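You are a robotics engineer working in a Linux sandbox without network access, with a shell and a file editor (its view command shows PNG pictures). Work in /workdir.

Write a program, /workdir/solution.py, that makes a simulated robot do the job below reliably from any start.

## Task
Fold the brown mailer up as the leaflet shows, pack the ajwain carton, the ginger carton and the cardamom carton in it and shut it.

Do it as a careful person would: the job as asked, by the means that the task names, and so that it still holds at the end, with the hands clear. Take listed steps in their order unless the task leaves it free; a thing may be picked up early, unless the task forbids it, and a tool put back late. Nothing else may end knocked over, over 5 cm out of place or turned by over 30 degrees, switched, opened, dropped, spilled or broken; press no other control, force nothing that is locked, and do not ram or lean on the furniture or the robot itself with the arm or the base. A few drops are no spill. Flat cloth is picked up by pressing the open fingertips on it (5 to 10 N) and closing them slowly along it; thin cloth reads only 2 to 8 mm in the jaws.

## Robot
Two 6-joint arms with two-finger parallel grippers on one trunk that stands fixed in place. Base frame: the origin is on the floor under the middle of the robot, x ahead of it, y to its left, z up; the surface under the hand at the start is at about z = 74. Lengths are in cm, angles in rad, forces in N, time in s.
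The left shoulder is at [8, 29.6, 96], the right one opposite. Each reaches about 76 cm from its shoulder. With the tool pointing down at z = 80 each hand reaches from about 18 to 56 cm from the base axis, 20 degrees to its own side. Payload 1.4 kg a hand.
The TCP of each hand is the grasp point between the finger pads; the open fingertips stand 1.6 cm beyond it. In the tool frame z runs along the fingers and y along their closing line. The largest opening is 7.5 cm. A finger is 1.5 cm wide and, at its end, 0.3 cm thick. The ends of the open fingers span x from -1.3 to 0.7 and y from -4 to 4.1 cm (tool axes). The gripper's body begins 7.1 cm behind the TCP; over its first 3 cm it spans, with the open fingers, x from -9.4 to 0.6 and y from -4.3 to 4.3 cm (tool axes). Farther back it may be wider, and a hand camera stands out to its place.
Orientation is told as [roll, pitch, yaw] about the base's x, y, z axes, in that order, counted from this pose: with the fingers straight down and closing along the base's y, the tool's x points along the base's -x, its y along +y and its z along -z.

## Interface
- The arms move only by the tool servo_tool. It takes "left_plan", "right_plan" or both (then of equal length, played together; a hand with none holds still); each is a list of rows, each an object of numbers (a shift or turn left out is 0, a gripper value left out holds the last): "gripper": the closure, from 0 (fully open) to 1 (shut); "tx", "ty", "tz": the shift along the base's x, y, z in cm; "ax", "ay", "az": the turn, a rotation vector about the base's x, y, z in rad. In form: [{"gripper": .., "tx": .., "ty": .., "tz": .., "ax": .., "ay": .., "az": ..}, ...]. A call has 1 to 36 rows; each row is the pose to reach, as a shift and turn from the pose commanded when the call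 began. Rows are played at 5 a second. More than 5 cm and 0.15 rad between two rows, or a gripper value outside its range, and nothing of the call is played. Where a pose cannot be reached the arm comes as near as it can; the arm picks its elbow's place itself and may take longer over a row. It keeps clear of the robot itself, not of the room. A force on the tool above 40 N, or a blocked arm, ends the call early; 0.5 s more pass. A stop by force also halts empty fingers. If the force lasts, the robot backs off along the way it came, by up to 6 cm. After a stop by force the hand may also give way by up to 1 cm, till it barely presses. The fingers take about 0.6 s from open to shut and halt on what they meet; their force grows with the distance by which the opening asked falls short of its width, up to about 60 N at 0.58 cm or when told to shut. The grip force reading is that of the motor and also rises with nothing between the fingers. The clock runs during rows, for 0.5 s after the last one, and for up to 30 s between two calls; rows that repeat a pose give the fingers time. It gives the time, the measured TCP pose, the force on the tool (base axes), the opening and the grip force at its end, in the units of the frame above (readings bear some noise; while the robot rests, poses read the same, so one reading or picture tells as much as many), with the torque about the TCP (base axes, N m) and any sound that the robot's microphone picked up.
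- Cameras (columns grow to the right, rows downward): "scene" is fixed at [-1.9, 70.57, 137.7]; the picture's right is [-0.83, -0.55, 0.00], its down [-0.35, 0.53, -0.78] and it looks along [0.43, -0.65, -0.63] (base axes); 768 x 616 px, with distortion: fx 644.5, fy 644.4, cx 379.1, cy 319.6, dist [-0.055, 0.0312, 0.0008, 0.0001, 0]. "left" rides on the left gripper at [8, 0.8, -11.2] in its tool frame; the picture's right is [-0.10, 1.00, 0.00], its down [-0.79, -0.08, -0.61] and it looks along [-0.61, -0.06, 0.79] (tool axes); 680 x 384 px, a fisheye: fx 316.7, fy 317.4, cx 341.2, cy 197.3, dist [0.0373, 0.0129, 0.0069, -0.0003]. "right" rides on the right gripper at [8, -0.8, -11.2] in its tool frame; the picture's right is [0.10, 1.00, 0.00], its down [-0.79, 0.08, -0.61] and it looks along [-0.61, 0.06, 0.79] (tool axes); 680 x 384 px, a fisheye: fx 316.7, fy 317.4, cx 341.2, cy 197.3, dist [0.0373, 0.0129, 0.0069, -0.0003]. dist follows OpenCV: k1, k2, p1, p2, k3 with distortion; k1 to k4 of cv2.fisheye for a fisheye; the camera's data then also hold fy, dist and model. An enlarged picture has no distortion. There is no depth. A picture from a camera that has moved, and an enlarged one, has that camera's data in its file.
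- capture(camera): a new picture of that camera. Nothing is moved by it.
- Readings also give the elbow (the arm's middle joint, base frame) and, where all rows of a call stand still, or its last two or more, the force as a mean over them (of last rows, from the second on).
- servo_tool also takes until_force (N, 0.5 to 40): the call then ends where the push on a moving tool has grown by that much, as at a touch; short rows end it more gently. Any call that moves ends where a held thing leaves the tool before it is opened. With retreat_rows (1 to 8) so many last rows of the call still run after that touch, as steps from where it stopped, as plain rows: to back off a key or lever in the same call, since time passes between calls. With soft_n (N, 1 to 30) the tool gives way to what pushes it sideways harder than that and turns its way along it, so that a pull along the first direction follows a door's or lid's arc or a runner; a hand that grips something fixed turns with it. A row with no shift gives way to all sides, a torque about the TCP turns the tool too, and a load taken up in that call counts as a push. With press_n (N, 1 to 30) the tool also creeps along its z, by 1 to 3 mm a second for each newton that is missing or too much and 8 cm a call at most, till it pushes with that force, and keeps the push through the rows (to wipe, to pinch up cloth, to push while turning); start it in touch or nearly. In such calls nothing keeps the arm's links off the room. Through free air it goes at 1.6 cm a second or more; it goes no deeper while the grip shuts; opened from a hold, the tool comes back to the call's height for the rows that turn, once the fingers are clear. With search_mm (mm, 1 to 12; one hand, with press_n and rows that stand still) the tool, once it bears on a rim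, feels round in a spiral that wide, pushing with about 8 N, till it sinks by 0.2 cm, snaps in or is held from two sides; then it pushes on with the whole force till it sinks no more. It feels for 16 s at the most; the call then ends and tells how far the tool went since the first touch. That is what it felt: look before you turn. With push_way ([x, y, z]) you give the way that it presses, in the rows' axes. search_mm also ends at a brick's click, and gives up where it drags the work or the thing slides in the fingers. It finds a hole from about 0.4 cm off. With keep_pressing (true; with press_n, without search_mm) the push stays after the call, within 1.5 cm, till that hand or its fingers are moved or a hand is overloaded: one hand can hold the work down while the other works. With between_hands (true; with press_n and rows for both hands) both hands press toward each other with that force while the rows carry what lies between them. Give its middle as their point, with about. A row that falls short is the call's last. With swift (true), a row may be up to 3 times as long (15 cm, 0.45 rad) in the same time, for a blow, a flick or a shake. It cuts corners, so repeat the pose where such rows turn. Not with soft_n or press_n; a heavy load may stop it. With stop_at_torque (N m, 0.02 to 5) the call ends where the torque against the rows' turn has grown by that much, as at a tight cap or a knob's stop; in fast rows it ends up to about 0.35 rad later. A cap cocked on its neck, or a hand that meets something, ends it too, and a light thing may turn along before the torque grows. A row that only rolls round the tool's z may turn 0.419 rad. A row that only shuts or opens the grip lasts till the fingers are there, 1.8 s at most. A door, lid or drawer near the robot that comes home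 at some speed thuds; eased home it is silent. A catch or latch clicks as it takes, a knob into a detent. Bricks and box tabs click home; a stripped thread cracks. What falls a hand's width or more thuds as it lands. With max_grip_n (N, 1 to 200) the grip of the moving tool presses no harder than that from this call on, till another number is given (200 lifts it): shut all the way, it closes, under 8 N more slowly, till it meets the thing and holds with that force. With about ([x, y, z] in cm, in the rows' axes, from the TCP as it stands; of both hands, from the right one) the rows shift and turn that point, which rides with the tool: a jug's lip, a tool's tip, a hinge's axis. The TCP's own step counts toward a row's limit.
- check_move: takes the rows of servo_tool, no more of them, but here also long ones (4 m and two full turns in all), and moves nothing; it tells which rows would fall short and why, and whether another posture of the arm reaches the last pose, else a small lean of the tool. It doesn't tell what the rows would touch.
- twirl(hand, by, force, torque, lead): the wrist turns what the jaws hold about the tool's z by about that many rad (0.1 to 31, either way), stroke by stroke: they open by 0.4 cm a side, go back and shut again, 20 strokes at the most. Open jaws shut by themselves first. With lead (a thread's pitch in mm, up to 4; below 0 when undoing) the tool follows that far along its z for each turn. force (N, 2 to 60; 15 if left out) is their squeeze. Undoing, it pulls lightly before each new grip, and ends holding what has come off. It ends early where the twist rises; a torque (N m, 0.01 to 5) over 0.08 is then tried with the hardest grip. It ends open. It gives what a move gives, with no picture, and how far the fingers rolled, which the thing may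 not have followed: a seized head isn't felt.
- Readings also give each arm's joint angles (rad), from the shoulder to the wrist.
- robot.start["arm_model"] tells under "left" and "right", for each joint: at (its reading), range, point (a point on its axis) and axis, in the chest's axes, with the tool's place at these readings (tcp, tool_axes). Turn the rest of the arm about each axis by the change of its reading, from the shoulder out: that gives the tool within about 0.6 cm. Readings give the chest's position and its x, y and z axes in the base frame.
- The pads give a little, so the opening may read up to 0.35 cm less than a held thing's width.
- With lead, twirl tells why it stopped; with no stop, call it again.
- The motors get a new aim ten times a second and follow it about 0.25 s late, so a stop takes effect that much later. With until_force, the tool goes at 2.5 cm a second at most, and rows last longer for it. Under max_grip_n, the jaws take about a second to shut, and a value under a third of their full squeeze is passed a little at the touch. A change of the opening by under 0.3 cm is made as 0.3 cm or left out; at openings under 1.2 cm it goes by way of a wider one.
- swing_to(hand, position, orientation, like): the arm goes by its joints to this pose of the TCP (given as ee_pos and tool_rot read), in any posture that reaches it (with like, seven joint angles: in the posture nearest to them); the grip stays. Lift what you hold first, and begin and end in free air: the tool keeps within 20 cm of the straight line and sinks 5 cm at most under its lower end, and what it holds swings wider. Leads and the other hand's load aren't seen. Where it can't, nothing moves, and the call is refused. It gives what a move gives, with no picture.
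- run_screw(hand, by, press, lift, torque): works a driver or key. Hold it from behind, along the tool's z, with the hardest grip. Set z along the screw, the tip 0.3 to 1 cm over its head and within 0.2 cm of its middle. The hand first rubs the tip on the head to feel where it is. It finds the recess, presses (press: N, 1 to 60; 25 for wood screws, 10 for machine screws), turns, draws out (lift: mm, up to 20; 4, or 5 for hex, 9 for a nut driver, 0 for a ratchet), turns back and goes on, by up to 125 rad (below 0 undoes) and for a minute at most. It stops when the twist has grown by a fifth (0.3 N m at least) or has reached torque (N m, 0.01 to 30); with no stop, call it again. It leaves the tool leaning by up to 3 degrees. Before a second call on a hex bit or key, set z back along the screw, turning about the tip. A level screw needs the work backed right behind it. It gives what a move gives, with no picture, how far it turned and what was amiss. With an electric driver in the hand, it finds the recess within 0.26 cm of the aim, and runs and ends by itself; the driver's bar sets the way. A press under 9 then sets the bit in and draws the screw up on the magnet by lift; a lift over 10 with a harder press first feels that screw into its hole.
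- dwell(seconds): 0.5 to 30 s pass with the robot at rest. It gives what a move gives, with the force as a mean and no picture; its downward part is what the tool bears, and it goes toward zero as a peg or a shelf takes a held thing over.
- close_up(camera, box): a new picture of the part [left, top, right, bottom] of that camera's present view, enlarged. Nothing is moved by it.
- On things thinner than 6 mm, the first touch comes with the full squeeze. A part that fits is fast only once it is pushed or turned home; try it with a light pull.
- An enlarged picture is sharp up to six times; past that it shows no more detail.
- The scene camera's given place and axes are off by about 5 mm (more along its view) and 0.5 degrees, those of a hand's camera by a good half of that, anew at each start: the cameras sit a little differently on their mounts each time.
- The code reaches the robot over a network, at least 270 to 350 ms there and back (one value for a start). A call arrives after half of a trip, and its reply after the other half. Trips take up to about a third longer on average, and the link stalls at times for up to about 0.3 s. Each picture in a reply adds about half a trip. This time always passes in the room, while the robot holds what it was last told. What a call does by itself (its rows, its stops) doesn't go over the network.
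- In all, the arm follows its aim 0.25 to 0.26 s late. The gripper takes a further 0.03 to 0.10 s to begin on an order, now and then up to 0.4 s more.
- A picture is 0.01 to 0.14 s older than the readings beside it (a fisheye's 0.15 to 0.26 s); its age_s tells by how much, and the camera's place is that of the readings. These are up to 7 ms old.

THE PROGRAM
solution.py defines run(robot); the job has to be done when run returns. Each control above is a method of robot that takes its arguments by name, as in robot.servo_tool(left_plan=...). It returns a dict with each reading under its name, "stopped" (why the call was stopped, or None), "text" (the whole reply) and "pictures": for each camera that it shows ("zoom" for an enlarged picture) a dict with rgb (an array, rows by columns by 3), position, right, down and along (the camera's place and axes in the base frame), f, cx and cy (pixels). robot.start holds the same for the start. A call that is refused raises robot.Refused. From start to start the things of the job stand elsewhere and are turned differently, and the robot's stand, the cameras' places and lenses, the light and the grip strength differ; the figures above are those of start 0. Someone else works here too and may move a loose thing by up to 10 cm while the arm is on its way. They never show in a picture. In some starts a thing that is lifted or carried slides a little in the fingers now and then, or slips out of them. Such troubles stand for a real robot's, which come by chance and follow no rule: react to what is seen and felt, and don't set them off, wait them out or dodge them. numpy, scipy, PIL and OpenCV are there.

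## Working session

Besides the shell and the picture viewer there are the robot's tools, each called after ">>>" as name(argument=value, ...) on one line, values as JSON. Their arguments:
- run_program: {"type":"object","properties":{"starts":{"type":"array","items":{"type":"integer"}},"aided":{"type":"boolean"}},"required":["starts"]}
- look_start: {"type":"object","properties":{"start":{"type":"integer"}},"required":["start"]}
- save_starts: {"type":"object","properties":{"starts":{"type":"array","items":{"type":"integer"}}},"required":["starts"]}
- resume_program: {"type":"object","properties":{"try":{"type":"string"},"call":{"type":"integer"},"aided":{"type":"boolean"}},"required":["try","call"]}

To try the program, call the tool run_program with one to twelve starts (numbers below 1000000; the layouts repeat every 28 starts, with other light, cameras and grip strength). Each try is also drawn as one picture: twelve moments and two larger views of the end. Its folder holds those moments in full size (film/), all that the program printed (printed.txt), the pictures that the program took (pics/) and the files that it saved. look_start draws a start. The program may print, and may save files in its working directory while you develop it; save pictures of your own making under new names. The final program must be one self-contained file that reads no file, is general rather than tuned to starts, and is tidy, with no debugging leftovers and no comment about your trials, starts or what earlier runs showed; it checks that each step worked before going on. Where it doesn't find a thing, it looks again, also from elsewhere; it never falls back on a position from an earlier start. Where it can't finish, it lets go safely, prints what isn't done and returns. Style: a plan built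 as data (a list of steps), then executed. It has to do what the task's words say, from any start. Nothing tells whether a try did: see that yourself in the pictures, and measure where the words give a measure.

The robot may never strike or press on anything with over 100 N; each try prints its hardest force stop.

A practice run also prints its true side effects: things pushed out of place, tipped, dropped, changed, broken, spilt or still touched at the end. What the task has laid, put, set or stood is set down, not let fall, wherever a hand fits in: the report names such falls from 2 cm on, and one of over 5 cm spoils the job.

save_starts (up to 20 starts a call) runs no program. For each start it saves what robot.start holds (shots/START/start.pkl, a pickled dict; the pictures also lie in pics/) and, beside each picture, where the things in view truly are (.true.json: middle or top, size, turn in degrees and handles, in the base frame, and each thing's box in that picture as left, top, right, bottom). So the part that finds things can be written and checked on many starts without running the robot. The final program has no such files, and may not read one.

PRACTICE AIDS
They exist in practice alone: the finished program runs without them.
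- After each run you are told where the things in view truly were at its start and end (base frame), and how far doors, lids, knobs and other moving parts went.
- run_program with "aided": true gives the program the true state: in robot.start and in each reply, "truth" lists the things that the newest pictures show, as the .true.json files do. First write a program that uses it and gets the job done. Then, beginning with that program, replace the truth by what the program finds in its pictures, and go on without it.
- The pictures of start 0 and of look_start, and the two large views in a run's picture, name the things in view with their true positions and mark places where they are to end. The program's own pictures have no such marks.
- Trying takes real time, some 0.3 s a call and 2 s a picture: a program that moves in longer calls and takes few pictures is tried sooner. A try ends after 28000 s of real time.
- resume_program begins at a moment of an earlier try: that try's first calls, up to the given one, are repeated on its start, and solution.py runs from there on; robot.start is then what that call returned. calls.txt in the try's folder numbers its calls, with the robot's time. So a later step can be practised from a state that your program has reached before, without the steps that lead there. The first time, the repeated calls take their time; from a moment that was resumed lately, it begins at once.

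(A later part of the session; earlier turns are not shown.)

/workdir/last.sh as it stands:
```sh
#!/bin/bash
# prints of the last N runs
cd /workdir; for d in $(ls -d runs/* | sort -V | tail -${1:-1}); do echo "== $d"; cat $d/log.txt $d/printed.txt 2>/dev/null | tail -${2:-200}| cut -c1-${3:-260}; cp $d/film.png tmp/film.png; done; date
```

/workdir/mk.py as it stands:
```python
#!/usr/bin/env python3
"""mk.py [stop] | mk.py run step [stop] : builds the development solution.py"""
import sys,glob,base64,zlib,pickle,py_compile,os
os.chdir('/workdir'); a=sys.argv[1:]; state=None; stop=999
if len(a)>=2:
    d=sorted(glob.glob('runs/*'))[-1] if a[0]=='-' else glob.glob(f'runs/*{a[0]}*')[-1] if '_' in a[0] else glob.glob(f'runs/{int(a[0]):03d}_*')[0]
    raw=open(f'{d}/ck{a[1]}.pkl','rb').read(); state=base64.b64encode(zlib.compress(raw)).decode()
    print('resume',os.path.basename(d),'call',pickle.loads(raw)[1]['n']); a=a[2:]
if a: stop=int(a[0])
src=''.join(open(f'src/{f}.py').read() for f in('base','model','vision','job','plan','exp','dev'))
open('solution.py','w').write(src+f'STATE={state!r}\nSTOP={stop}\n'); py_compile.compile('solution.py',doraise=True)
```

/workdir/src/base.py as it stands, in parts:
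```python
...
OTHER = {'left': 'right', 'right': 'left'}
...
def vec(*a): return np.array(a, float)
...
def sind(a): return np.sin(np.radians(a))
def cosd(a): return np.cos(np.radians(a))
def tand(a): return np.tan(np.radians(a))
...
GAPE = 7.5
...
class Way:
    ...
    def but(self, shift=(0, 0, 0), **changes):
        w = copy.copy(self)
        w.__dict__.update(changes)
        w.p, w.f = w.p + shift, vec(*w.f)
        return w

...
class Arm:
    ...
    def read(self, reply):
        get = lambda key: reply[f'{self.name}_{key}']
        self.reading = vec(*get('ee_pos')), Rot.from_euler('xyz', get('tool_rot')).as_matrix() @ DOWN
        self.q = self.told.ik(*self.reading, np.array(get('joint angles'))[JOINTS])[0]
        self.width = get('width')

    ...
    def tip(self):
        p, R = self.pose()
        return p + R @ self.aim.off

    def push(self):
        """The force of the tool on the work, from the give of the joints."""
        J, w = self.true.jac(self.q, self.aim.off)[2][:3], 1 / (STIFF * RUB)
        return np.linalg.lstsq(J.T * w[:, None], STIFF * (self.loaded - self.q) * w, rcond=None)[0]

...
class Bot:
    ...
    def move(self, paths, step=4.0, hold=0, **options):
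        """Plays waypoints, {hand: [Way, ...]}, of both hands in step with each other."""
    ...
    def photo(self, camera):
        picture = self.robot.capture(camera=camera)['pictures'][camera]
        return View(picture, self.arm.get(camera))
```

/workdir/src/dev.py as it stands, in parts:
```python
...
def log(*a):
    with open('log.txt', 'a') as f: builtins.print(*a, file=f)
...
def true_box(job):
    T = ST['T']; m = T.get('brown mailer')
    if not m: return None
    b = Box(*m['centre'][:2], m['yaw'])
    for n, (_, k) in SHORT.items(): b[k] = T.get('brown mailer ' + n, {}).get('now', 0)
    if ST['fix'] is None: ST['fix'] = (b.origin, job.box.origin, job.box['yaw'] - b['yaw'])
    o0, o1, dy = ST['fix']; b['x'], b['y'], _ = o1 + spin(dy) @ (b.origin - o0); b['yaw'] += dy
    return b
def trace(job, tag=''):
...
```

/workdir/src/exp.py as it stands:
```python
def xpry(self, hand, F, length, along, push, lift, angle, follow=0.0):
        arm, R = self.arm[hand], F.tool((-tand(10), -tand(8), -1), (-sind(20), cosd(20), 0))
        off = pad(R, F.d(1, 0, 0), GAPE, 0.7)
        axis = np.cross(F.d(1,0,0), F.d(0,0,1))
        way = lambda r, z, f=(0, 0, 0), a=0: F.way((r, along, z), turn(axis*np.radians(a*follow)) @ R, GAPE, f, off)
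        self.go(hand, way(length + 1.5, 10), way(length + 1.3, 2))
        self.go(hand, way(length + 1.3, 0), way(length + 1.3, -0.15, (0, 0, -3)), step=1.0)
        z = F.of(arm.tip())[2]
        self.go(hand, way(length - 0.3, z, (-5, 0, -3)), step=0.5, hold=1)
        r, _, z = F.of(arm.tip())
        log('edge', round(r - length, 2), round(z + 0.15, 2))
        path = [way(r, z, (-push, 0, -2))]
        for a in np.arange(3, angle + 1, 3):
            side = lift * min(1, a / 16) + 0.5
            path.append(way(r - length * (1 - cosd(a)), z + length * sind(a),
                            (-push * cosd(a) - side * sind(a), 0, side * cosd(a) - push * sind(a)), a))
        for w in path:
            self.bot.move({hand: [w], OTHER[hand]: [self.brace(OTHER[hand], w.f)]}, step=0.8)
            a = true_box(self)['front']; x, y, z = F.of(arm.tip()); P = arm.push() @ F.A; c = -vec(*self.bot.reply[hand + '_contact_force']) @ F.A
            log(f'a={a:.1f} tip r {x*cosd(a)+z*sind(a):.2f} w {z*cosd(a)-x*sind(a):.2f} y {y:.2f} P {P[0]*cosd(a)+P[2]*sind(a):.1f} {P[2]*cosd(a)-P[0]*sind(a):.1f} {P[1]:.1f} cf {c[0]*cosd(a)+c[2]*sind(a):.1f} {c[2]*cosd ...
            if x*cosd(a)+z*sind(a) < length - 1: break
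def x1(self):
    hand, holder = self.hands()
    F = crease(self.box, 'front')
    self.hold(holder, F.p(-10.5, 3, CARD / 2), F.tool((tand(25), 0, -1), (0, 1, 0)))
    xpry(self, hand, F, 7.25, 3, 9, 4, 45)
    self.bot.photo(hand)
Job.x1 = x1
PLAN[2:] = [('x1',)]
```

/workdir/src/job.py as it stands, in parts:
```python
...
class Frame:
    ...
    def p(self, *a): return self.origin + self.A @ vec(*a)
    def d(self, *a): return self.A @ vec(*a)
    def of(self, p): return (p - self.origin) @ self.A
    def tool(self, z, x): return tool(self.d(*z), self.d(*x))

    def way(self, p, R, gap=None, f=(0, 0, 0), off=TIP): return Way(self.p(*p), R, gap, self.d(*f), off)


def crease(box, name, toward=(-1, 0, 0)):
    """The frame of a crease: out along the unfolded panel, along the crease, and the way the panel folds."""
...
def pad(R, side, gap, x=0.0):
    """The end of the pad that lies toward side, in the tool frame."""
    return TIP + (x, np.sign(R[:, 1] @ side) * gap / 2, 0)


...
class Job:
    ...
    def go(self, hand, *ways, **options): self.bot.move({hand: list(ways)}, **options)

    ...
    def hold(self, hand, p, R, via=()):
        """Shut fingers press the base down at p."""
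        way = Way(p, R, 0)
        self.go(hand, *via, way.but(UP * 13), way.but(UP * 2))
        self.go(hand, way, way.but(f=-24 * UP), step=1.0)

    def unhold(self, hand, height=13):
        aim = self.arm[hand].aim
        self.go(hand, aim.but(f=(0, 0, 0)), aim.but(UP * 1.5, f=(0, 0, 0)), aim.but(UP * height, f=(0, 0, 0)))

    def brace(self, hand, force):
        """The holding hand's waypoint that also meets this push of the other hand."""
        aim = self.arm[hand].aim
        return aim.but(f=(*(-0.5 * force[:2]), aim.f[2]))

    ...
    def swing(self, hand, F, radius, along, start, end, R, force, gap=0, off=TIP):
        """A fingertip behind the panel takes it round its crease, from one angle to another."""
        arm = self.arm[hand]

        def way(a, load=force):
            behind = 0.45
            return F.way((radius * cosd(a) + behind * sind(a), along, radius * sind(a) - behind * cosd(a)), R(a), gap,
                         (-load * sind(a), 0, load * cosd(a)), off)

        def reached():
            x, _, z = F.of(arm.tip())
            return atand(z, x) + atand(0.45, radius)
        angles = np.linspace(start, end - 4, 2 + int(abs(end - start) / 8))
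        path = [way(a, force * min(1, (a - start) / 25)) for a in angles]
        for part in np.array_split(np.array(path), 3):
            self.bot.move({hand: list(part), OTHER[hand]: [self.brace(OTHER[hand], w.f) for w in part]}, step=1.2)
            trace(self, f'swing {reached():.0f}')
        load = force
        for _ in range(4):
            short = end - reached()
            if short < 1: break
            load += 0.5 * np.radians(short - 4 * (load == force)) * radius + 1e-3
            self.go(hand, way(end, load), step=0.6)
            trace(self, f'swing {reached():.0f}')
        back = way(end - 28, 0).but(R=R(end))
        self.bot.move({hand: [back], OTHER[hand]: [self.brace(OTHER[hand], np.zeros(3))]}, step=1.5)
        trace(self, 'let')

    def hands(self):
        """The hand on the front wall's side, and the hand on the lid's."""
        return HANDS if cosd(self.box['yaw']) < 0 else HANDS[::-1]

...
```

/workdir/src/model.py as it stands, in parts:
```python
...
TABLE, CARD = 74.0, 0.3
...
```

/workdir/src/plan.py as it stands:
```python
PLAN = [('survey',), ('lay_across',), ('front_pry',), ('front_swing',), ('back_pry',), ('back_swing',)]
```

>>> resume_program(try="029_start23", call=37, aided=true)

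```text
start 23: the program ran to its end; ended at 98 s after 23 calls; force stops 0; side effects: mailer is still touched; mailer front is still touched; picture: runs/030_start23/film.png
truly, at the start (base frame, cm): brown mailer middle [43.7, -6.1, 74.1], turned -81.0 degrees; ajwain carton middle [53.4, 18.2, 74.8], turned 136.0 degrees; brown mailer inside top [44.1, -6.0, 74.3], turned -81.0 degrees; ginger carton middle [44.7, 37.7, 74.8], turned 56.0 degrees; cardamom carton middle [42.5, -41.9, 74.8], turned -119.0 degrees; brown mailer left front ear middle [32.7, 4.3, 74.1], turned to -0.0 degrees (shut 90.0, open 0.0); brown mailer left inner wall middle [40.3, 15.1, 74.1], turned to 0.0 degrees (shut 90.0, open 0.0); brown mailer left wall top middle [40.9, 11.2, 74.1], turned to 0.0 degrees (shut 90.0, open 0.0); brown mailer left outer wall middle [41.6, 7.3, 74.1], turned to -0.0 degrees (shut 90.0, open 0.0); brown mailer front wall middle [34.6, -7.6, 74.1], turned to 0.0 degrees (shut 90.0, open 0.0); brown mailer right front ear middle [36.6, -19.4, 74.1], turned to -0.0 degrees (shut 90.0, open 0.0); brown mailer right outer wall middle [45.9, -19.4, 74.1], turned to -0.0 degrees (shut 90.0, open 0.0); brown mailer left back ear middle [50.8, 7.3, 74.1], turned to 0.0 degrees (shut 90.0, open 0.0); brown mailer right wall top middle [46.6, -23.3, 74.1], turned to 0.0 degrees (shut 90.0, open 0.0); brown mailer right inner wall middle [47.2, -27.2, 74.1], turned to 0.0 degrees (shut 90.0, open 0.0); brown mailer back wall middle [52.9, -4.6, 74.1], turned to -0.0 degrees (shut 90.0, open 0.0)
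truly, at the end (base frame, cm): brown mailer middle [41.5, -3.8, 75.0], turned -23.0 degrees; ajwain carton middle [43.5, 27.7, 74.8], turned 63.0 degrees; brown mailer inside top [41.7, -3.4, 75.1], turned -23.0 degrees; ginger carton middle [44.7, 37.7, 74.8], turned 56.0 degrees; cardamom carton middle [42.5, -41.9, 74.8], turned -119.0 degrees; brown mailer front wall middle [38.0, -12.1, 77.1], turned to 12.9 degrees (shut 90.0, open 0.0); brown mailer back wall middle [45.2, 4.7, 74.1], turned to 8.3 degrees (shut 90.0, open 0.0); brown mailer left back ear middle [34.1, 9.3, 74.1], turned to 0.0 degrees (shut 90.0, open 0.0); brown mailer left front ear middle [27.0, -7.2, 77.0], turned to 0.0 degrees (shut 90.0, open 0.0); brown mailer left outer wall middle [29.1, 1.5, 75.1], turned to 1.7 degrees (shut 90.0, open 0.0); brown mailer lid middle [48.8, 13.1, 74.2], turned to -0.0 degrees (shut 90.0, open 0.0); brown mailer right front ear middle [49.1, -16.7, 77.0], turned to 0.0 degrees (shut 90.0, open 0.0); brown mailer left lid wing middle [38.3, 17.5, 74.2], turned to 0.1 degrees (shut 90.0, open 0.0); brown mailer right back ear middle [56.2, -0.2, 74.2], turned to 0.1 degrees (shut 90.0, open 0.0); brown mailer left wall top middle [25.5, 3.1, 75.2], turned to -0.0 degrees (shut 90.0, open 0.0); brown mailer right outer wall middle [54.0, -9.1, 75.1], turned to 1.6 degrees (shut 90.0, open 0.0)
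truly, parts that move: brown mailer left front ear turns from 90 (shut) to 0 (open) degrees: -0 at the start, -0 to -0 on the way, 0 at the end; brown mailer left inner wall turns from 90 (shut) to 0 (open) degrees: 0 at the start, 0 to 0 on the way, 0 at the end; brown mailer left wall top turns from 90 (shut) to 0 (open) degrees: 0 at the start, 0 to 0 on the way, -0 at the end; brown mailer left outer wall turns from 90 (shut) to 0 (open) degrees: -0 at the start, -0 to 1.7 on the way, 1.7 at the end; brown mailer front wall turns from 90 (shut) to 0 (open) degrees: 0 at the start, 0 to 12.9 on the way, 12.9 at the end; brown mailer right front ear turns from 90 (shut) to 0 (open) degrees: -0 at the start, -0 to -0 on the way, 0 at the end; brown mailer right outer wall turns from 90 (shut) to 0 (open) degrees: -0 at the start, -0 to 1.6 on the way, 1.6 at the end; brown mailer left back ear turns from 90 (shut) to 0 (open) degrees: 0 at the start, 0 to 0 on the way, 0 at the end
```

```bash
cd /workdir && ./last.sh 1 80
```

```text
== runs/030_start23
[2] x1  call 37 t=67
edge 0.13 0.02
a=0.0 tip r 7.44 w -0.13 y 3.17 P -9.6 -2.4 -0.5 cf -4.7 -2.2 1.3 [-0.56  0.74 -0.14]
a=2.1 tip r 7.47 w -0.15 y 3.20 P -9.2 1.8 -0.4 cf -7.3 3.3 -0.5 [-0.54  0.72 -0.2 ]
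a=4.4 tip r 7.46 w -0.05 y 3.17 P -9.4 1.5 -0.3 cf -6.1 5.3 1.4 [-0.53  0.39  0.32]
a=5.0 tip r 7.50 w 0.26 y 3.21 P -9.5 1.6 -0.3 cf -8.0 3.0 -1.9 [-0.65  0.37  0.13]
a=6.2 tip r 7.50 w 0.50 y 3.22 P -10.0 1.4 -0.4 cf -9.0 3.9 -0.5 [-0.85  0.53 -0.13]
a=7.4 tip r 7.51 w 0.89 y 3.19 P -10.5 1.6 -0.4 cf -5.0 3.7 3.0 [-0.57  0.7  -0.  ]
a=8.1 tip r 7.52 w 1.05 y 3.22 P -10.1 2.8 -0.2 cf -8.9 4.9 0.7 [-0.38  0.6   0.02]
a=8.7 tip r 7.53 w 1.22 y 3.23 P -10.0 2.8 -0.1 cf -9.2 3.7 0.5 [-0.38  0.59  0.14]
a=9.9 tip r 7.57 w 1.46 y 3.23 P -11.0 1.7 -0.3 cf -9.7 4.1 -0.5 [-0.57  1.3   0.27]
a=10.2 tip r 7.56 w 1.57 y 3.20 P -10.9 1.7 -0.1 cf -10.4 4.7 0.4 [-0.62  1.4   0.39]
a=10.2 tip r 7.54 w 1.69 y 3.22 P -10.3 2.8 0.1 cf -9.9 4.3 0.1 [-0.44  1.46  0.39]
a=11.2 tip r 7.60 w 1.93 y 3.21 P -11.0 1.7 0.1 cf -8.7 4.0 1.3 [-0.5   1.89  0.55]
a=12.0 tip r 7.62 w 2.14 y 3.22 P -11.5 0.7 0.0 cf -10.7 4.5 -0.3 [-0.72  2.38  0.32]
a=12.6 tip r 7.61 w 2.41 y 3.21 P -12.1 -0.4 -0.0 cf -6.3 2.8 3.2 [-0.87  2.69  0.16]
a=12.6 tip r 7.63 w 2.36 y 3.23 P -11.1 1.7 0.4 cf -10.5 3.6 1.4 [-0.45  3.12  0.39]
a=12.9 tip r 7.66 w 2.42 y 3.24 P -10.5 2.7 0.6 cf -11.9 3.1 -1.0 [-0.24  3.4   0.01]
  end M0,0.1 y0 tilt8 F=13 B=8 lo=2 ro=2 |l -2.8,4.9,0.4 e0.2,0.0,0.1 P-0,-5,-25 |r -3.2,-12.6,4.2 e-0.2,-1.7,-0.9 P-1,11,0
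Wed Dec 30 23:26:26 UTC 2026
```

```bash
cd /workdir && sed -i 's/F.p(-10.5, 3,/F.p(-4.5, 3,/' src/exp.py && ./mk.py 29 2
```

```text
resume 029_start23 call 37
```

>>> resume_program(try="029_start23", call=37, aided=true)

```text
start 23: the program ran to its end; ended at 88 s after 13 calls; force stops 0; side effects: mailer is still touched; mailer front is still touched; picture: runs/031_start23/film.png
truly, at the start (base frame, cm): brown mailer middle [43.7, -6.1, 74.1], turned -81.0 degrees; ajwain carton middle [53.4, 18.2, 74.8], turned 136.0 degrees; brown mailer inside top [44.1, -6.0, 74.3], turned -81.0 degrees; ginger carton middle [44.7, 37.7, 74.8], turned 56.0 degrees; cardamom carton middle [42.5, -41.9, 74.8], turned -119.0 degrees; brown mailer left front ear middle [32.7, 4.3, 74.1], turned to -0.0 degrees (shut 90.0, open 0.0); brown mailer left inner wall middle [40.3, 15.1, 74.1], turned to 0.0 degrees (shut 90.0, open 0.0); brown mailer left wall top middle [40.9, 11.2, 74.1], turned to 0.0 degrees (shut 90.0, open 0.0); brown mailer left outer wall middle [41.6, 7.3, 74.1], turned to -0.0 degrees (shut 90.0, open 0.0); brown mailer front wall middle [34.6, -7.6, 74.1], turned to 0.0 degrees (shut 90.0, open 0.0); brown mailer right front ear middle [36.6, -19.4, 74.1], turned to -0.0 degrees (shut 90.0, open 0.0); brown mailer right outer wall middle [45.9, -19.4, 74.1], turned to -0.0 degrees (shut 90.0, open 0.0); brown mailer left back ear middle [50.8, 7.3, 74.1], turned to 0.0 degrees (shut 90.0, open 0.0); brown mailer right wall top middle [46.6, -23.3, 74.1], turned to 0.0 degrees (shut 90.0, open 0.0); brown mailer right inner wall middle [47.2, -27.2, 74.1], turned to 0.0 degrees (shut 90.0, open 0.0); brown mailer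 back wall middle [52.9, -4.6, 74.1], turned to -0.0 degrees (shut 90.0, open 0.0)
truly, at the end (base frame, cm): brown mailer middle [41.5, -3.8, 74.1], turned -23.0 degrees; ajwain carton middle [43.3, 27.7, 74.8], turned 62.0 degrees; brown mailer inside top [41.6, -3.4, 74.3], turned -23.0 degrees; ginger carton middle [44.7, 37.7, 74.8], turned 56.0 degrees; cardamom carton middle [42.5, -41.9, 74.8], turned -119.0 degrees; brown mailer front wall middle [37.8, -12.2, 75.0], turned to 14.1 degrees (shut 90.0, open 0.0); brown mailer back wall middle [45.1, 4.8, 74.2], turned to 0.1 degrees (shut 90.0, open 0.0); brown mailer left front ear middle [26.9, -7.3, 75.0], turned to 0.0 degrees (shut 90.0, open 0.0); brown mailer left outer wall middle [29.1, 1.6, 74.2], turned to 0.0 degrees (shut 90.0, open 0.0); brown mailer right front ear middle [48.9, -16.8, 75.0], turned to 0.0 degrees (shut 90.0, open 0.0); brown mailer right outer wall middle [53.9, -9.1, 74.2], turned to 0.0 degrees (shut 90.0, open 0.0); brown mailer left back ear middle [34.0, 9.4, 74.2], turned to 0.1 degrees (shut 90.0, open 0.0); brown mailer right back ear middle [56.1, -0.1, 74.2], turned to 0.1 degrees (shut 90.0, open 0.0); brown mailer left wall top middle [25.4, 3.2, 74.2], turned to -0.0 degrees (shut 90.0, open 0.0); brown mailer right wall top middle [57.5, -10.7, 74.2], turned to 0.1 degrees (shut 90.0, open 0.0); brown mailer lid middle [48.8, 13.2, 74.2], turned to -0.1 degrees (shut 90.0, open 0.0)
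truly, parts that move: brown mailer left front ear turns from 90 (shut) to 0 (open) degrees: -0 at the start, -0 to -0 on the way, 0 at the end; brown mailer left inner wall turns from 90 (shut) to 0 (open) degrees: 0 at the start, 0 to 0 on the way, 0 at the end; brown mailer left wall top turns from 90 (shut) to 0 (open) degrees: 0 at the start, 0 to 0 on the way, -0 at the end; brown mailer left outer wall turns from 90 (shut) to 0 (open) degrees: -0 at the start, -0 to -0 on the way, 0 at the end; brown mailer front wall turns from 90 (shut) to 0 (open) degrees: 0 at the start, 0 to 14.1 on the way, 14.1 at the end; brown mailer right front ear turns from 90 (shut) to 0 (open) degrees: -0 at the start, -0 to -0 on the way, 0 at the end; brown mailer right outer wall turns from 90 (shut) to 0 (open) degrees: -0 at the start, -0 to -0 on the way, 0 at the end; brown mailer left back ear turns from 90 (shut) to 0 (open) degrees: 0 at the start, 0 to 0.1 on the way, 0.1 at the end
```

```bash
cd /workdir && ./last.sh 1 80
```

```text
== runs/031_start23
[2] x1  call 37 t=67
edge -0.02 0.03
a=0.1 tip r 7.35 w -0.14 y 3.12 P -9.6 -2.3 -0.4 cf -5.2 -0.2 1.6 [-0.39  0.82 -0.02]
a=1.8 tip r 7.35 w -0.13 y 3.13 P -9.2 1.6 -0.2 cf -4.9 4.9 1.2 [-0.41  0.58  0.  ]
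a=5.3 tip r 7.37 w -0.17 y 3.15 P -9.0 2.8 -0.2 cf -6.2 3.4 1.2 [-0.25  0.54  0.02]
a=8.4 tip r 7.36 w -0.14 y 3.12 P -9.8 1.9 -0.3 cf -3.4 5.7 4.2 [-0.61  0.74 -0.01]
a=11.2 tip r 7.36 w -0.16 y 3.18 P -9.3 3.8 -0.3 cf -7.2 4.7 2.2 [-0.42  0.67  0.01]
a=14.0 tip r 7.36 w -0.17 y 3.19 P -9.2 4.4 -0.2 cf -8.6 7.8 -0.7 [-0.5   0.54  0.01]
FAIL Trouble("a move ended early: ['right hand out of reach, approached as far as the arm can: row 1 (row 1: the arm would meet the other arm; short by 0.7 cm and 0.0 rad)']")
  fail M0,0.1 y0 F=14 |l -1.4,-1.1,-0.3 e0.0,0.0,0.0 P0,0,0 |r -1.1,-9.1,2.8 e0.0,0.0,0.0 P0,0,0
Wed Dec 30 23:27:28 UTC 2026
```

```bash
cd /workdir && sed -i 's/F.p(-4.5, 3,/F.p(-5.5, 3,/; s/GAPE/4.0/g; s/(-tand(10), -tand(8), -1)/(-tand(16), -tand(10), -1)/' src/exp.py && python3 - <<'E'
s=open('/workdir/src/exp.py').read()
s=s.replace("""    self.bot.photo(hand)
""","""    arm = self.arm[hand]
    loose = arm.aim.but(p=arm.tip(), f=(0, 0, 0))
    self.bot.move({hand: [loose, loose.but(F.d(4, 0, 1.5))], holder: [self.brace(holder, np.zeros(3))]}, step=1.5)
    trace(self, 'let')
def x2(self):
    hand, holder = self.hands()
    F = crease(self.box, 'front')
    self.unhold(holder, 2); self.hold(holder, F.p(-9.5, 3, CARD / 2), F.tool((tand(35), 0, -1), (0, 1, 0)))
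    R = F.tool((-1, -0.2, -0.9), (0, 1, 0))
    self.go(hand, F.way((11, 3, 4), R, 0), F.way((9, 3, 0.9), R), F.way((5.6, 3, 0.9), R))
    for a0, a1 in ((20, 70), (30, 100), (50, 120), (60, 140)):
        self.swing(hand, F, 5.5, 3, a0, a1, lambda a: R, 3)
        self.go(hand, *[F.way((5.5 * cosd(a) + .5, 3, 5.5 * sind(a)), R) for a in np.arange(a1 - 30, max(20, a1 * .3), -10)]); trace(self, 'free')
        self.bot.reply = self.bot.robot.dwell(seconds=10); trace(self, 'later')
Job.x2 = x2
""").replace("[('x1',)]","[('x1',), ('x2',)]")
open('/workdir/src/exp.py','w').write(s)
E
./mk.py 29 2
```

```text
resume 029_start23 call 37
```

>>> resume_program(try="029_start23", call=37, aided=true)

```text
start 23: the program ran to its end; ended at 174 s after 41 calls; force stops 0; side effects: mailer is still touched; picture: runs/032_start23/film.png
truly, at the start (base frame, cm): brown mailer middle [43.7, -6.1, 74.1], turned -81.0 degrees; ajwain carton middle [53.4, 18.2, 74.8], turned 136.0 degrees; brown mailer inside top [44.1, -6.0, 74.3], turned -81.0 degrees; ginger carton middle [44.7, 37.7, 74.8], turned 56.0 degrees; cardamom carton middle [42.5, -41.9, 74.8], turned -119.0 degrees; brown mailer left front ear middle [32.7, 4.3, 74.1], turned to -0.0 degrees (shut 90.0, open 0.0); brown mailer left inner wall middle [40.3, 15.1, 74.1], turned to 0.0 degrees (shut 90.0, open 0.0); brown mailer left wall top middle [40.9, 11.2, 74.1], turned to 0.0 degrees (shut 90.0, open 0.0); brown mailer left outer wall middle [41.6, 7.3, 74.1], turned to -0.0 degrees (shut 90.0, open 0.0); brown mailer front wall middle [34.6, -7.6, 74.1], turned to 0.0 degrees (shut 90.0, open 0.0); brown mailer right front ear middle [36.6, -19.4, 74.1], turned to -0.0 degrees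 (shut 90.0, open 0.0); brown mailer right outer wall middle [45.9, -19.4, 74.1], turned to -0.0 degrees (shut 90.0, open 0.0); brown mailer left back ear middle [50.8, 7.3, 74.1], turned to 0.0 degrees (shut 90.0, open 0.0); brown mailer right wall top middle [46.6, -23.3, 74.1], turned to 0.0 degrees (shut 90.0, open 0.0); brown mailer right inner wall middle [47.2, -27.2, 74.1], turned to 0.0 degrees (shut 90.0, open 0.0); brown mailer back wall middle [52.9, -4.6, 74.1], turned to -0.0 degrees (shut 90.0, open 0.0)
truly, at the end (base frame, cm): brown mailer middle [41.5, -3.8, 74.1], turned -23.0 degrees; ajwain carton middle [43.4, 27.7, 74.8], turned 63.0 degrees; brown mailer inside top [41.6, -3.4, 74.3], turned -23.0 degrees; ginger carton middle [44.7, 37.7, 74.8], turned 56.0 degrees; cardamom carton middle [42.5, -41.9, 74.8], turned -119.0 degrees; brown mailer back wall middle [45.1, 4.8, 74.2], turned to 0.0 degrees (shut 90.0, open 0.0); brown mailer front wall middle [37.8, -12.3, 74.2], turned to 0.1 degrees (shut 90.0, open 0.0); brown mailer left back ear middle [34.0, 9.4, 74.2], turned to 0.0 degrees (shut 90.0, open 0.0); brown mailer left front ear middle [26.8, -7.5, 74.2], turned to 0.0 degrees (shut 90.0, open 0.0); brown mailer left outer wall middle [29.1, 1.5, 74.2], turned to 0.0 degrees (shut 90.0, open 0.0); brown mailer lid middle [48.8, 13.1, 74.2], turned to -0.0 degrees (shut 90.0, open 0.0); brown mailer left wall top middle [25.4, 3.1, 74.2], turned to -0.0 degrees (shut 90.0, open 0.0); brown mailer right back ear middle [56.1, -0.1, 74.2], turned to 0.1 degrees (shut 90.0, open 0.0); brown mailer left lid wing middle [38.2, 17.6, 74.2], turned to 0.0 degrees (shut 90.0, open 0.0); brown mailer right front ear middle [48.9, -17.0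, 74.2], turned to 0.0 degrees (shut 90.0, open 0.0); brown mailer right outer wall middle [53.9, -9.1, 74.1], turned to -0.0 degrees (shut 90.0, open 0.0)
truly, parts that move: brown mailer left front ear turns from 90 (shut) to 0 (open) degrees: -0 at the start, -0 to -0 on the way, 0 at the end; brown mailer left inner wall turns from 90 (shut) to 0 (open) degrees: 0 at the start, 0 to 0 on the way, 0 at the end; brown mailer left wall top turns from 90 (shut) to 0 (open) degrees: 0 at the start, 0 to 0 on the way, -0 at the end; brown mailer left outer wall turns from 90 (shut) to 0 (open) degrees: -0 at the start, -0 to -0 on the way, 0 at the end; brown mailer front wall turns from 90 (shut) to 0 (open) degrees: 0 at the start, 0 to 11.5 on the way, 0.1 at the end; brown mailer right front ear turns from 90 (shut) to 0 (open) degrees: -0 at the start, -0 to -0 on the way, 0 at the end; brown mailer right outer wall turns from 90 (shut) to 0 (open) degrees: -0 at the start, -0 to -0 on the way, -0 at the end; brown mailer left back ear turns from 90 (shut) to 0 (open) degrees: 0 at the start, 0 to 0 on the way, 0 at the end
```

```bash
cd /workdir && ./last.sh 1 80
```

```text
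== runs/032_start23
[2] x1  call 37 t=67
edge 0.03 0.01
a=0.1 tip r 7.34 w -0.15 y 3.07 P -9.7 -3.1 -0.3 cf -7.1 -2.3 1.0 [-0.46  0.31 -0.12]
a=2.2 tip r 7.37 w -0.16 y 3.08 P -9.3 0.9 -0.1 cf -7.0 3.5 1.7 [-0.3   0.27  0.14]
a=4.9 tip r 7.35 w -0.16 y 3.07 P -9.1 1.8 -0.0 cf -8.2 4.0 0.1 [-0.25  0.18  0.14]
a=8.0 tip r 7.32 w -0.13 y 3.07 P -9.6 2.0 -0.2 cf -8.3 5.2 0.8 [-0.45  0.33  0.07]
a=11.5 tip r 7.36 w -0.13 y 3.04 P -10.8 1.6 -0.4 cf -6.8 7.5 -0.8 [-0.62  0.56  0.17]
a=0.1 tip r 1.80 w 4.52 y 1.36 P -0.5 4.2 0.2 cf 0.8 1.7 1.5 [  3.3  -10.83   1.31]
  let M0,0.1 y0 |l -2.6,-0.5,0.5 e0.4,-0.3,0.2 P-1,0,-26 |r -1.2,-11.4,6.0 e0.2,0.1,-0.1 P-0,-0,1
  end
[3] x2  call 49 t=90
  swing 42 |l -2.9,3.7,0.4 e0.1,-0.2,0.1 P-0,-0,-25 |r -2.5,-9.9,3.4 e0.5,0.6,0.6 P-0,-0,1
  swing 71 |r -2.2,-8.0,5.6 e0.8,1.3,1.3 P-0,-0,1
  swing 81 |r -2.3,-7.2,6.2 e0.7,1.1,1.2 P-0,1,-1
  let |r -3.0,-9.9,3.4 e0,0.1,0 P0,-1,1
  free |r -3.1,-11.0,2.8 e-0.1,-0.1,-0.1 P-0,-1,1
  later
  swing 69 |r -2.3,-8.2,5.4 e0.7,1.2,1.2 P-0,-1,1
  swing 87 |r -2.5,-6.5,6.5 e0.5,1.1,1.2 P0,1,-1
  swing 104 |r -2.8,-4.5,6.6 e0.2,1.0,0.9 P0,-1,1
  let |r -3.1,-7.8,5.0 e-0.1,0,-0.2 P-0,-1,1
  free |r -3.0,-10.4,3.5 e0,-0.1,-0.2 P-0,-0,1
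  later
  swing 84 |r -2.6,-6.8,6.2 e0.4,1.0,1.0 P-0,-0,0
  swing 102 |r -2.7,-4.8,6.5 e0.3,0.9,0.9 P-0,0,-1
  swing 120 |r -2.8,-3.1,5.5 e0.2,0.5,0.3 P-0,-0,-0
  let |r -3.0,-6.0,5.5 e0.0,-0.1,-0.1 P-0,-1,1
  free |r -3.1,-10.4,3.6 e-0.1,0,0 P0,-0,1
  later
  swing 90 |r -2.6,-6.1,6.5 e0.4,0.8,1.0 P0,1,0
  swing 114 |r -2.8,-3.6,6.0 e0.2,0.8,0.5 P-0,-0,-0
  swing 139 |r -3.1,-2.0,3.9 e-0.1,0.1,-0.4 P-0,-1,1
  let |r -3.0,-4.0,5.2 e0,0,-0.2 P-0,-1,1
  free |r -3.0,-9.6,4.4 e0.0,0.1,0.0 P0,-0,0
  later
  end
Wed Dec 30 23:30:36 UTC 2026
```

```bash
cd /workdir && sed -i 's/F.p(-5.5, 3,/F.p(-7, 3,/; s/(-tand(16), -tand(10), -1)/(-tand(10), -tand(8), -1)/; s/7.25, 3, 9, 4, 45/7.25, 3, 14, 4, 45/' src/exp.py && ./mk.py 29 2
```

```text
resume 029_start23 call 37
```

>>> resume_program(try="029_start23", call=37, aided=true)

```text
start 23: the program ran to its end; ended at 84 s after 8 calls; force stops 0; side effects: mailer front is still touched; picture: runs/033_start23/film.png
truly, at the start (base frame, cm): brown mailer middle [43.7, -6.1, 74.1], turned -81.0 degrees; ajwain carton middle [53.4, 18.2, 74.8], turned 136.0 degrees; brown mailer inside top [44.1, -6.0, 74.3], turned -81.0 degrees; ginger carton middle [44.7, 37.7, 74.8], turned 56.0 degrees; cardamom carton middle [42.5, -41.9, 74.8], turned -119.0 degrees; brown mailer left front ear middle [32.7, 4.3, 74.1], turned to -0.0 degrees (shut 90.0, open 0.0); brown mailer left inner wall middle [40.3, 15.1, 74.1], turned to 0.0 degrees (shut 90.0, open 0.0); brown mailer left wall top middle [40.9, 11.2, 74.1], turned to 0.0 degrees (shut 90.0, open 0.0); brown mailer left outer wall middle [41.6, 7.3, 74.1], turned to -0.0 degrees (shut 90.0, open 0.0); brown mailer front wall middle [34.6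, -7.6, 74.1], turned to 0.0 degrees (shut 90.0, open 0.0); brown mailer right front ear middle [36.6, -19.4, 74.1], turned to -0.0 degrees (shut 90.0, open 0.0); brown mailer right outer wall middle [45.9, -19.4, 74.1], turned to -0.0 degrees (shut 90.0, open 0.0); brown mailer left back ear middle [50.8, 7.3, 74.1], turned to 0.0 degrees (shut 90.0, open 0.0); brown mailer right wall top middle [46.6, -23.3, 74.1], turned to 0.0 degrees (shut 90.0, open 0.0); brown mailer right inner wall middle [47.2, -27.2, 74.1], turned to 0.0 degrees (shut 90.0, open 0.0); brown mailer back wall middle [52.9, -4.6, 74.1], turned to -0.0 degrees (shut 90.0, open 0.0)
truly, at the end (base frame, cm): brown mailer middle [41.5, -3.9, 74.1], turned -23.0 degrees; ajwain carton middle [43.5, 27.7, 74.8], turned 63.0 degrees; brown mailer inside top [41.6, -3.6, 74.3], turned -23.0 degrees; ginger carton middle [44.7, 37.7, 74.8], turned 56.0 degrees; cardamom carton middle [42.5, -41.9, 74.8], turned -119.0 degrees; brown mailer front wall middle [37.8, -12.4, 74.2], turned to 1.2 degrees (shut 90.0, open 0.0); brown mailer back wall middle [45.2, 4.6, 74.2], turned to 0.0 degrees (shut 90.0, open 0.0); brown mailer left front ear middle [26.8, -7.6, 74.2], turned to 0.0 degrees (shut 90.0, open 0.0); brown mailer left outer wall middle [29.1, 1.4, 74.2], turned to 0.0 degrees (shut 90.0, open 0.0); brown mailer left back ear middle [34.1, 9.2, 74.2], turned to 0.0 degrees (shut 90.0, open 0.0); brown mailer right front ear middle [48.9, -17.1, 74.2], turned to 0.0 degrees (shut 90.0, open 0.0); brown mailer left wall top middle [25.4, 3.0, 74.2], turned to -0.0 degrees (shut 90.0, open 0.0); brown mailer right outer wall middle [53.9, -9.3, 74.1], turned to -0.0 degrees (shut 90.0,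 open 0.0); brown mailer right back ear middle [56.2, -0.3, 74.2], turned to 0.1 degrees (shut 90.0, open 0.0); brown mailer lid middle [48.8, 13.0, 74.2], turned to -0.0 degrees (shut 90.0, open 0.0); brown mailer left inner wall middle [21.8, 4.5, 74.2], turned to 0.0 degrees (shut 90.0, open 0.0)
truly, parts that move: brown mailer left front ear turns from 90 (shut) to 0 (open) degrees: -0 at the start, -0 to -0 on the way, 0 at the end; brown mailer left inner wall turns from 90 (shut) to 0 (open) degrees: 0 at the start, 0 to 0 on the way, 0 at the end; brown mailer left wall top turns from 90 (shut) to 0 (open) degrees: 0 at the start, 0 to 0 on the way, -0 at the end; brown mailer left outer wall turns from 90 (shut) to 0 (open) degrees: -0 at the start, -0 to -0 on the way, 0 at the end; brown mailer front wall turns from 90 (shut) to 0 (open) degrees: 0 at the start, 0 to 1.2 on the way, 1.2 at the end; brown mailer right front ear turns from 90 (shut) to 0 (open) degrees: -0 at the start, -0 to -0 on the way, 0 at the end; brown mailer right outer wall turns from 90 (shut) to 0 (open) degrees: -0 at the start, -0 to -0 on the way, -0 at the end; brown mailer left back ear turns from 90 (shut) to 0 (open) degrees: 0 at the start, 0 to 0 on the way, 0 at the end
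```

```bash
cd /workdir && ./last.sh 1 80
```

```text
== runs/033_start23
[2] x1  call 37 t=67
edge 0.12 -0.0
a=0.1 tip r 7.55 w -0.21 y 3.13 P -14.9 -2.3 -0.4 cf -13.0 -0.6 -0.7 [-0.53  0.96  0.1 ]
FAIL Trouble('a move ended early: stopped in row 2 (right hand): the arm was blocked (hand on something outside); the commanded pose is now the measured one')
  fail F=1 |l -3.4,1.0,0.4 e0.0,0.0,0.0 P0,0,0 |r -1.8,-11.9,0.6 e0.0,0.0,0.0 P0,0,0
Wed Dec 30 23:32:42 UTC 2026
```

```bash
cd /workdir && cat > src/exp.py <<'E'

def rep(self, hand, F, name, tag=''):
    arm = self.arm[hand]
    a = true_box(self)[name]; x, y, z = F.of(arm.tip()); P = arm.push() @ F.A; c = -vec(*self.bot.reply[hand + '_contact_force']) @ F.A
    log(f'{tag} a={a:.1f} tip r {x*cosd(a)+z*sind(a):.2f} w {z*cosd(a)-x*sind(a):.2f} y {y:.2f} P {P[0]*cosd(a)+P[2]*sind(a):.1f} {P[2]*cosd(a)-P[0]*sind(a):.1f} {P[1]:.1f} cf {c[0]*cosd(a)+c[2]*sind(a):.1f} {c[2]*cosd(a)-c[0]*sind(a):.1f} {c[1]:.1f}')
def xpry(self, hand, F, length, along, push, lift):
        gap = 4.5
        slant = lambda tilt, roll, yaw: F.tool((-tand(tilt), -tand(roll), -1), (-sind(yaw), cosd(yaw), 0))
        arm, R = self.arm[hand], slant(10, 8, 20)
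        off = pad(R, F.d(1, 0, 0), gap, 0.7)
        way = lambda r, z, f=(0, 0, 0), R=R: F.way((r, along, z), R, gap, f, off)
        both = lambda *W, **k: self.bot.move({hand: list(W), OTHER[hand]: [self.brace(OTHER[hand], w.f) for w in W]}, **k)
        self.go(hand, way(length + 1.5, 10), way(length + 1.3, 2))
        self.go(hand, way(length + 1.3, 0), way(length + 1.3, -0.15, (0, 0, -3)), step=1.0)
        z = F.of(arm.tip())[2]
        self.go(hand, way(length - 0.3, z, (-5, 0, -3)), step=0.5, hold=1)
        r, _, z = F.of(arm.tip())
        log('edge', round(r - length, 2), round(z + 0.15, 2))
        both(way(r, z, (-push, 0, -2)), way(r, z + .4, (-push, 0, 1)), way(r, z + .9, (-push, 0, 2)), step=.5); rep(self, hand, F, 'front', 'lift')
        both(way(r, z + .9, (-push, 0, 2), slant(15, -12, 20))); rep(self, hand, F, 'front', 'roll')
        both(way(r, z + 1.0, (-push, 0, 2), slant(30, -18, 15))); rep(self, hand, F, 'front', 'tilt')
        R2 = slant(40, -18, -8)
        both(way(r, z + 1.0, (-push, 0, 2), R2)); rep(self, hand, F, 'front', 'yaw')
        self.bot.photo(hand)
        for a in range(12, 50, 6):
            N, T = 3, min(a / 16, 1) * lift
            both(way(r - length * (1 - cosd(a)), z + length * sind(a), (-N * cosd(a) - T * sind(a), 0, T * cosd(a) - N * sind(a)), R2), step=.8); rep(self, hand, F, 'front')
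def x1(self):
    hand, holder = self.hands()
    F = crease(self.box, 'front')
    self.hold(holder, F.p(-6, 3, CARD / 2), F.tool((tand(25), 0, -1), (0, 1, 0)))
    xpry(self, hand, F, 7.25, 3, 7, 5)
    arm = self.arm[hand]
    loose = arm.aim.but(p=arm.tip(), f=(0, 0, 0))
    self.bot.move({hand: [loose, loose.but(F.d(4, 0, -2))], holder: [self.brace(holder, np.zeros(3))]}, step=1.5)
    trace(self, 'let')
def x2(self):
    hand, holder = self.hands()
    F = crease(self.box, 'front')
    assert true_box(self)['front'] > 12
    self.unhold(holder, 2); self.hold(holder, F.p(-9.5, 3, CARD / 2), F.tool((tand(35), 0, -1), (0, 1, 0)))
    R = F.tool((-1, -0.2, -0.9), (0, 1, 0))
    self.go(hand, F.way((11, 3, 4), R, 0), F.way((9, 3, 0.9), R), F.way((5.6, 3, 0.9), R))
    for a0, a1 in ((20, 70), (30, 100), (50, 120), (60, 140)):
        self.swing(hand, F, 5.5, 3, a0, a1, lambda a: R, 3)
        self.go(hand, *[F.way((5.5 * cosd(a) + .5, 3, 5.5 * sind(a)), R) for a in np.arange(a1 - 30, max(15, a1 * .3), -10)]); trace(self, 'free')
        self.bot.reply = self.bot.robot.dwell(seconds=10); trace(self, 'later')
Job.x2 = x2
Job.x1 = x1
PLAN[2:] = [('x1',), ('x2',)]
E
./mk.py 29 2
```

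```text
resume 029_start23 call 37
```

>>> resume_program(try="029_start23", call=37, aided=true)

```text
start 23: the program ran to its end; ended at 99 s after 19 calls; force stops 0; side effects: mailer is still touched; picture: runs/034_start23/film.png
truly, at the start (base frame, cm): brown mailer middle [43.7, -6.1, 74.1], turned -81.0 degrees; ajwain carton middle [53.4, 18.2, 74.8], turned 136.0 degrees; brown mailer inside top [44.1, -6.0, 74.3], turned -81.0 degrees; ginger carton middle [44.7, 37.7, 74.8], turned 56.0 degrees; cardamom carton middle [42.5, -41.9, 74.8], turned -119.0 degrees; brown mailer left front ear middle [32.7, 4.3, 74.1], turned to -0.0 degrees (shut 90.0, open 0.0); brown mailer left inner wall middle [40.3, 15.1, 74.1], turned to 0.0 degrees (shut 90.0, open 0.0); brown mailer left wall top middle [40.9, 11.2, 74.1], turned to 0.0 degrees (shut 90.0, open 0.0); brown mailer left outer wall middle [41.6, 7.3, 74.1], turned to -0.0 degrees (shut 90.0, open 0.0); brown mailer front wall middle [34.6, -7.6, 74.1], turned to 0.0 degrees (shut 90.0, open 0.0); brown mailer right front ear middle [36.6, -19.4, 74.1], turned to -0.0 degrees (shut 90.0, open 0.0); brown mailer right outer wall middle [45.9, -19.4, 74.1], turned to -0.0 degrees (shut 90.0, open 0.0); brown mailer left back ear middle [50.8, 7.3, 74.1], turned to 0.0 degrees (shut 90.0, open 0.0); brown mailer right wall top middle [46.6, -23.3, 74.1], turned to 0.0 degrees (shut 90.0, open 0.0); brown mailer right inner wall middle [47.2, -27.2, 74.1], turned to 0.0 degrees (shut 90.0, open 0.0); brown mailer back wall middle [52.9, -4.6, 74.1], turned to -0.0 degrees (shut 90.0, open 0.0)
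truly, at the end (base frame, cm): brown mailer middle [41.5, -3.9, 74.1], turned -23.0 degrees; ajwain carton middle [43.5, 27.7, 74.8], turned 63.0 degrees; brown mailer inside top [41.7, -3.6, 74.3], turned -23.0 degrees; ginger carton middle [44.7, 37.7, 74.8], turned 56.0 degrees; cardamom carton middle [42.5, -41.9, 74.8], turned -119.0 degrees; brown mailer front wall middle [37.8, -12.4, 74.2], turned to 0.0 degrees (shut 90.0, open 0.0); brown mailer back wall middle [45.2, 4.6, 74.2], turned to 0.0 degrees (shut 90.0, open 0.0); brown mailer left outer wall middle [29.1, 1.4, 74.2], turned to 0.0 degrees (shut 90.0, open 0.0); brown mailer left back ear middle [34.1, 9.2, 74.2], turned to 0.0 degrees (shut 90.0, open 0.0); brown mailer left front ear middle [26.8, -7.6, 74.2], turned to 0.0 degrees (shut 90.0, open 0.0); brown mailer left wall top middle [25.4, 3.0, 74.2], turned to -0.0 degrees (shut 90.0, open 0.0); brown mailer right front ear middle [48.9, -17.1, 74.2], turned to 0.0 degrees (shut 90.0, open 0.0); brown mailer right outer wall middle [53.9, -9.2, 74.2], turned to 0.0 degrees (shut 90.0, open 0.0); brown mailer right back ear middle [56.2, -0.2, 74.2], turned to 0.1 degrees (shut 90.0, open 0.0); brown mailer lid middle [48.8, 13.0, 74.2], turned to -0.0 degrees (shut 90.0, open 0.0); brown mailer left inner wall middle [21.8, 4.5, 74.2], turned to 0.0 degrees (shut 90.0, open 0.0)
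truly, parts that move: brown mailer left front ear turns from 90 (shut) to 0 (open) degrees: -0 at the start, -0 to -0 on the way, 0 at the end; brown mailer left inner wall turns from 90 (shut) to 0 (open) degrees: 0 at the start, 0 to 0 on the way, 0 at the end; brown mailer left wall top turns from 90 (shut) to 0 (open) degrees: 0 at the start, 0 to 0 on the way, -0 at the end; brown mailer left outer wall turns from 90 (shut) to 0 (open) degrees: -0 at the start, -0 to -0 on the way, 0 at the end; brown mailer front wall turns from 90 (shut) to 0 (open) degrees: 0 at the start, 0 to 7.2 on the way, 0 at the end; brown mailer right front ear turns from 90 (shut) to 0 (open) degrees: -0 at the start, -0 to -0 on the way, 0 at the end; brown mailer right outer wall turns from 90 (shut) to 0 (open) degrees: -0 at the start, -0 to -0 on the way, 0 at the end; brown mailer left back ear turns from 90 (shut) to 0 (open) degrees: 0 at the start, 0 to 0 on the way, 0 at the end
```

```bash
cd /workdir && ./last.sh 1 80
```

```text
== runs/034_start23
[2] x1  call 37 t=67
edge 0.13 -0.0
lift a=7.2 tip r 7.44 w -0.17 y 3.04 P -7.2 2.5 -0.2 cf -6.0 4.2 0.0
roll a=0.0 tip r 3.40 w 2.52 y 1.84 P 0.7 0.8 -0.0 cf -0.7 -0.9 -2.3
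tilt a=0.0 tip r 4.37 w 2.66 y 2.07 P 0.0 0.1 0.2 cf -0.6 -2.0 -1.8
yaw a=0.0 tip r 4.60 w 2.65 y 2.19 P 0.4 1.2 -0.6 cf 1.9 1.7 2.5
 a=0.0 tip r 5.35 w 2.77 y 2.85 P 1.0 0.7 -0.4 cf 1.6 2.6 0.9
 a=0.0 tip r 5.08 w 3.79 y 2.62 P -0.8 0.1 -0.0 cf 1.8 3.7 3.6
 a=0.0 tip r 4.73 w 4.34 y 2.72 P 0.1 0.4 -0.1 cf -0.4 1.8 1.0
 a=0.0 tip r 4.23 w 5.07 y 2.58 P 0.3 0.5 -0.2 cf 0.1 1.2 0.2
 a=0.0 tip r 3.74 w 5.76 y 2.51 P 0.2 0.3 -0.2 cf -0.4 1.9 0.3
 a=0.0 tip r 3.25 w 6.27 y 2.50 P 0.2 -0.0 -0.2 cf -1.7 2.0 1.4
 a=0.0 tip r 2.63 w 6.86 y 2.40 P 0.1 0.0 -0.4 cf -1.5 0.2 -1.3
  let |l -2.8,0.3,0.4 e0.2,0,0.1 P-0,-0,-25 |r -2.4,-12.4,4.9 e0.0,-0.1,-0.1 P-0,0,-0
  end
[3] x2  call 55 t=98
FAIL Traceback (most recent call last):
  File "solution.py", line 814, in run
    try: getattr(job, name)(*args)
         ~~~~~~~~~~~~~~~~~~^^^^^^^
  File "solution.py", line 736, in x2
    assert true_box(self)['front'] > 12
           ^^^^^^^^^^^^^^^^^^^^^^^^^^^^
AssertionError

  fail
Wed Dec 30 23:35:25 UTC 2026
```

```bash
cd /workdir && python3 - <<'E'
s=open('src/exp.py').read()
a=s.index('def xpry'); b=s.index('def x2')
s=s[:a]+'''def xpry(self, hand, F, length, along, angle, name):
    arm = self.arm[hand]
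    slant = lambda a: F.tool((sind(a - 2.3), 0, -cosd(a - 2.3)), (0, 1, 0))
    off = pad(slant(0), F.d(-1, 0, 0), GAPE - 1.5)
    r = length + 0.6 - GAPE + 0.75
    way = lambda a, z=0, f=0, gap=GAPE: F.way((r * cosd(a), along, CARD / 2 + r * sind(a) + z), slant(a), gap, (0, 0, -f), off)
    self.go(hand, way(0, 10), way(0, 1.5), hold=1)
    self.go(hand, way(0), way(0, 0, 20), step=1.0); rep(self, hand, F, name, 'down')
    self.go(hand, way(0, 0, 20, 5), hold=4, max_grip_n=14); rep(self, hand, F, name, f'shut {arm.width}')
    off = pad(slant(0), F.d(-1, 0, 0), arm.width); r = length - arm.width
    for a in range(0, angle + 1, 10):
        self.go(hand, way(a, 0, 20, 5)); rep(self, hand, F, name, f'{a} w{arm.width} {self.bot.reply[hand + "_finger_force"]}'); trace(self)
    self.bot.photo(hand)
    self.go(hand, way(angle, 0, 20, GAPE), hold=2, max_grip_n=200); trace(self, 'open')
    self.go(hand, way(angle, 0, 0).but(F.d(1, 0, 1)), way(20, 10).but(F.d(3, 0, 0))); trace(self, 'let')
def x1(self):
    hand, holder = self.hands()
    F = crease(self.box, 'front')
    self.hold(holder, F.p(-10.5, 3, CARD / 2), F.tool((tand(48), 0, -1), (0, 1, 0)))
    xpry(self, hand, F, 7.25, 3, 40, 'front')
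'''+s[b:].replace("self.unhold(holder, 2); self.hold(holder, F.p(-9.5, 3, CARD / 2), F.tool((tand(35), 0, -1), (0, 1, 0)))","self.unhold(holder, 2); self.hold(holder, F.p(-8.5, 3, CARD / 2), F.tool((tand(35), 0, -1), (0, 1, 0)))")
open('src/exp.py','w').write(s)
E
./mk.py 29 2
```

```text
resume 029_start23 call 37
```

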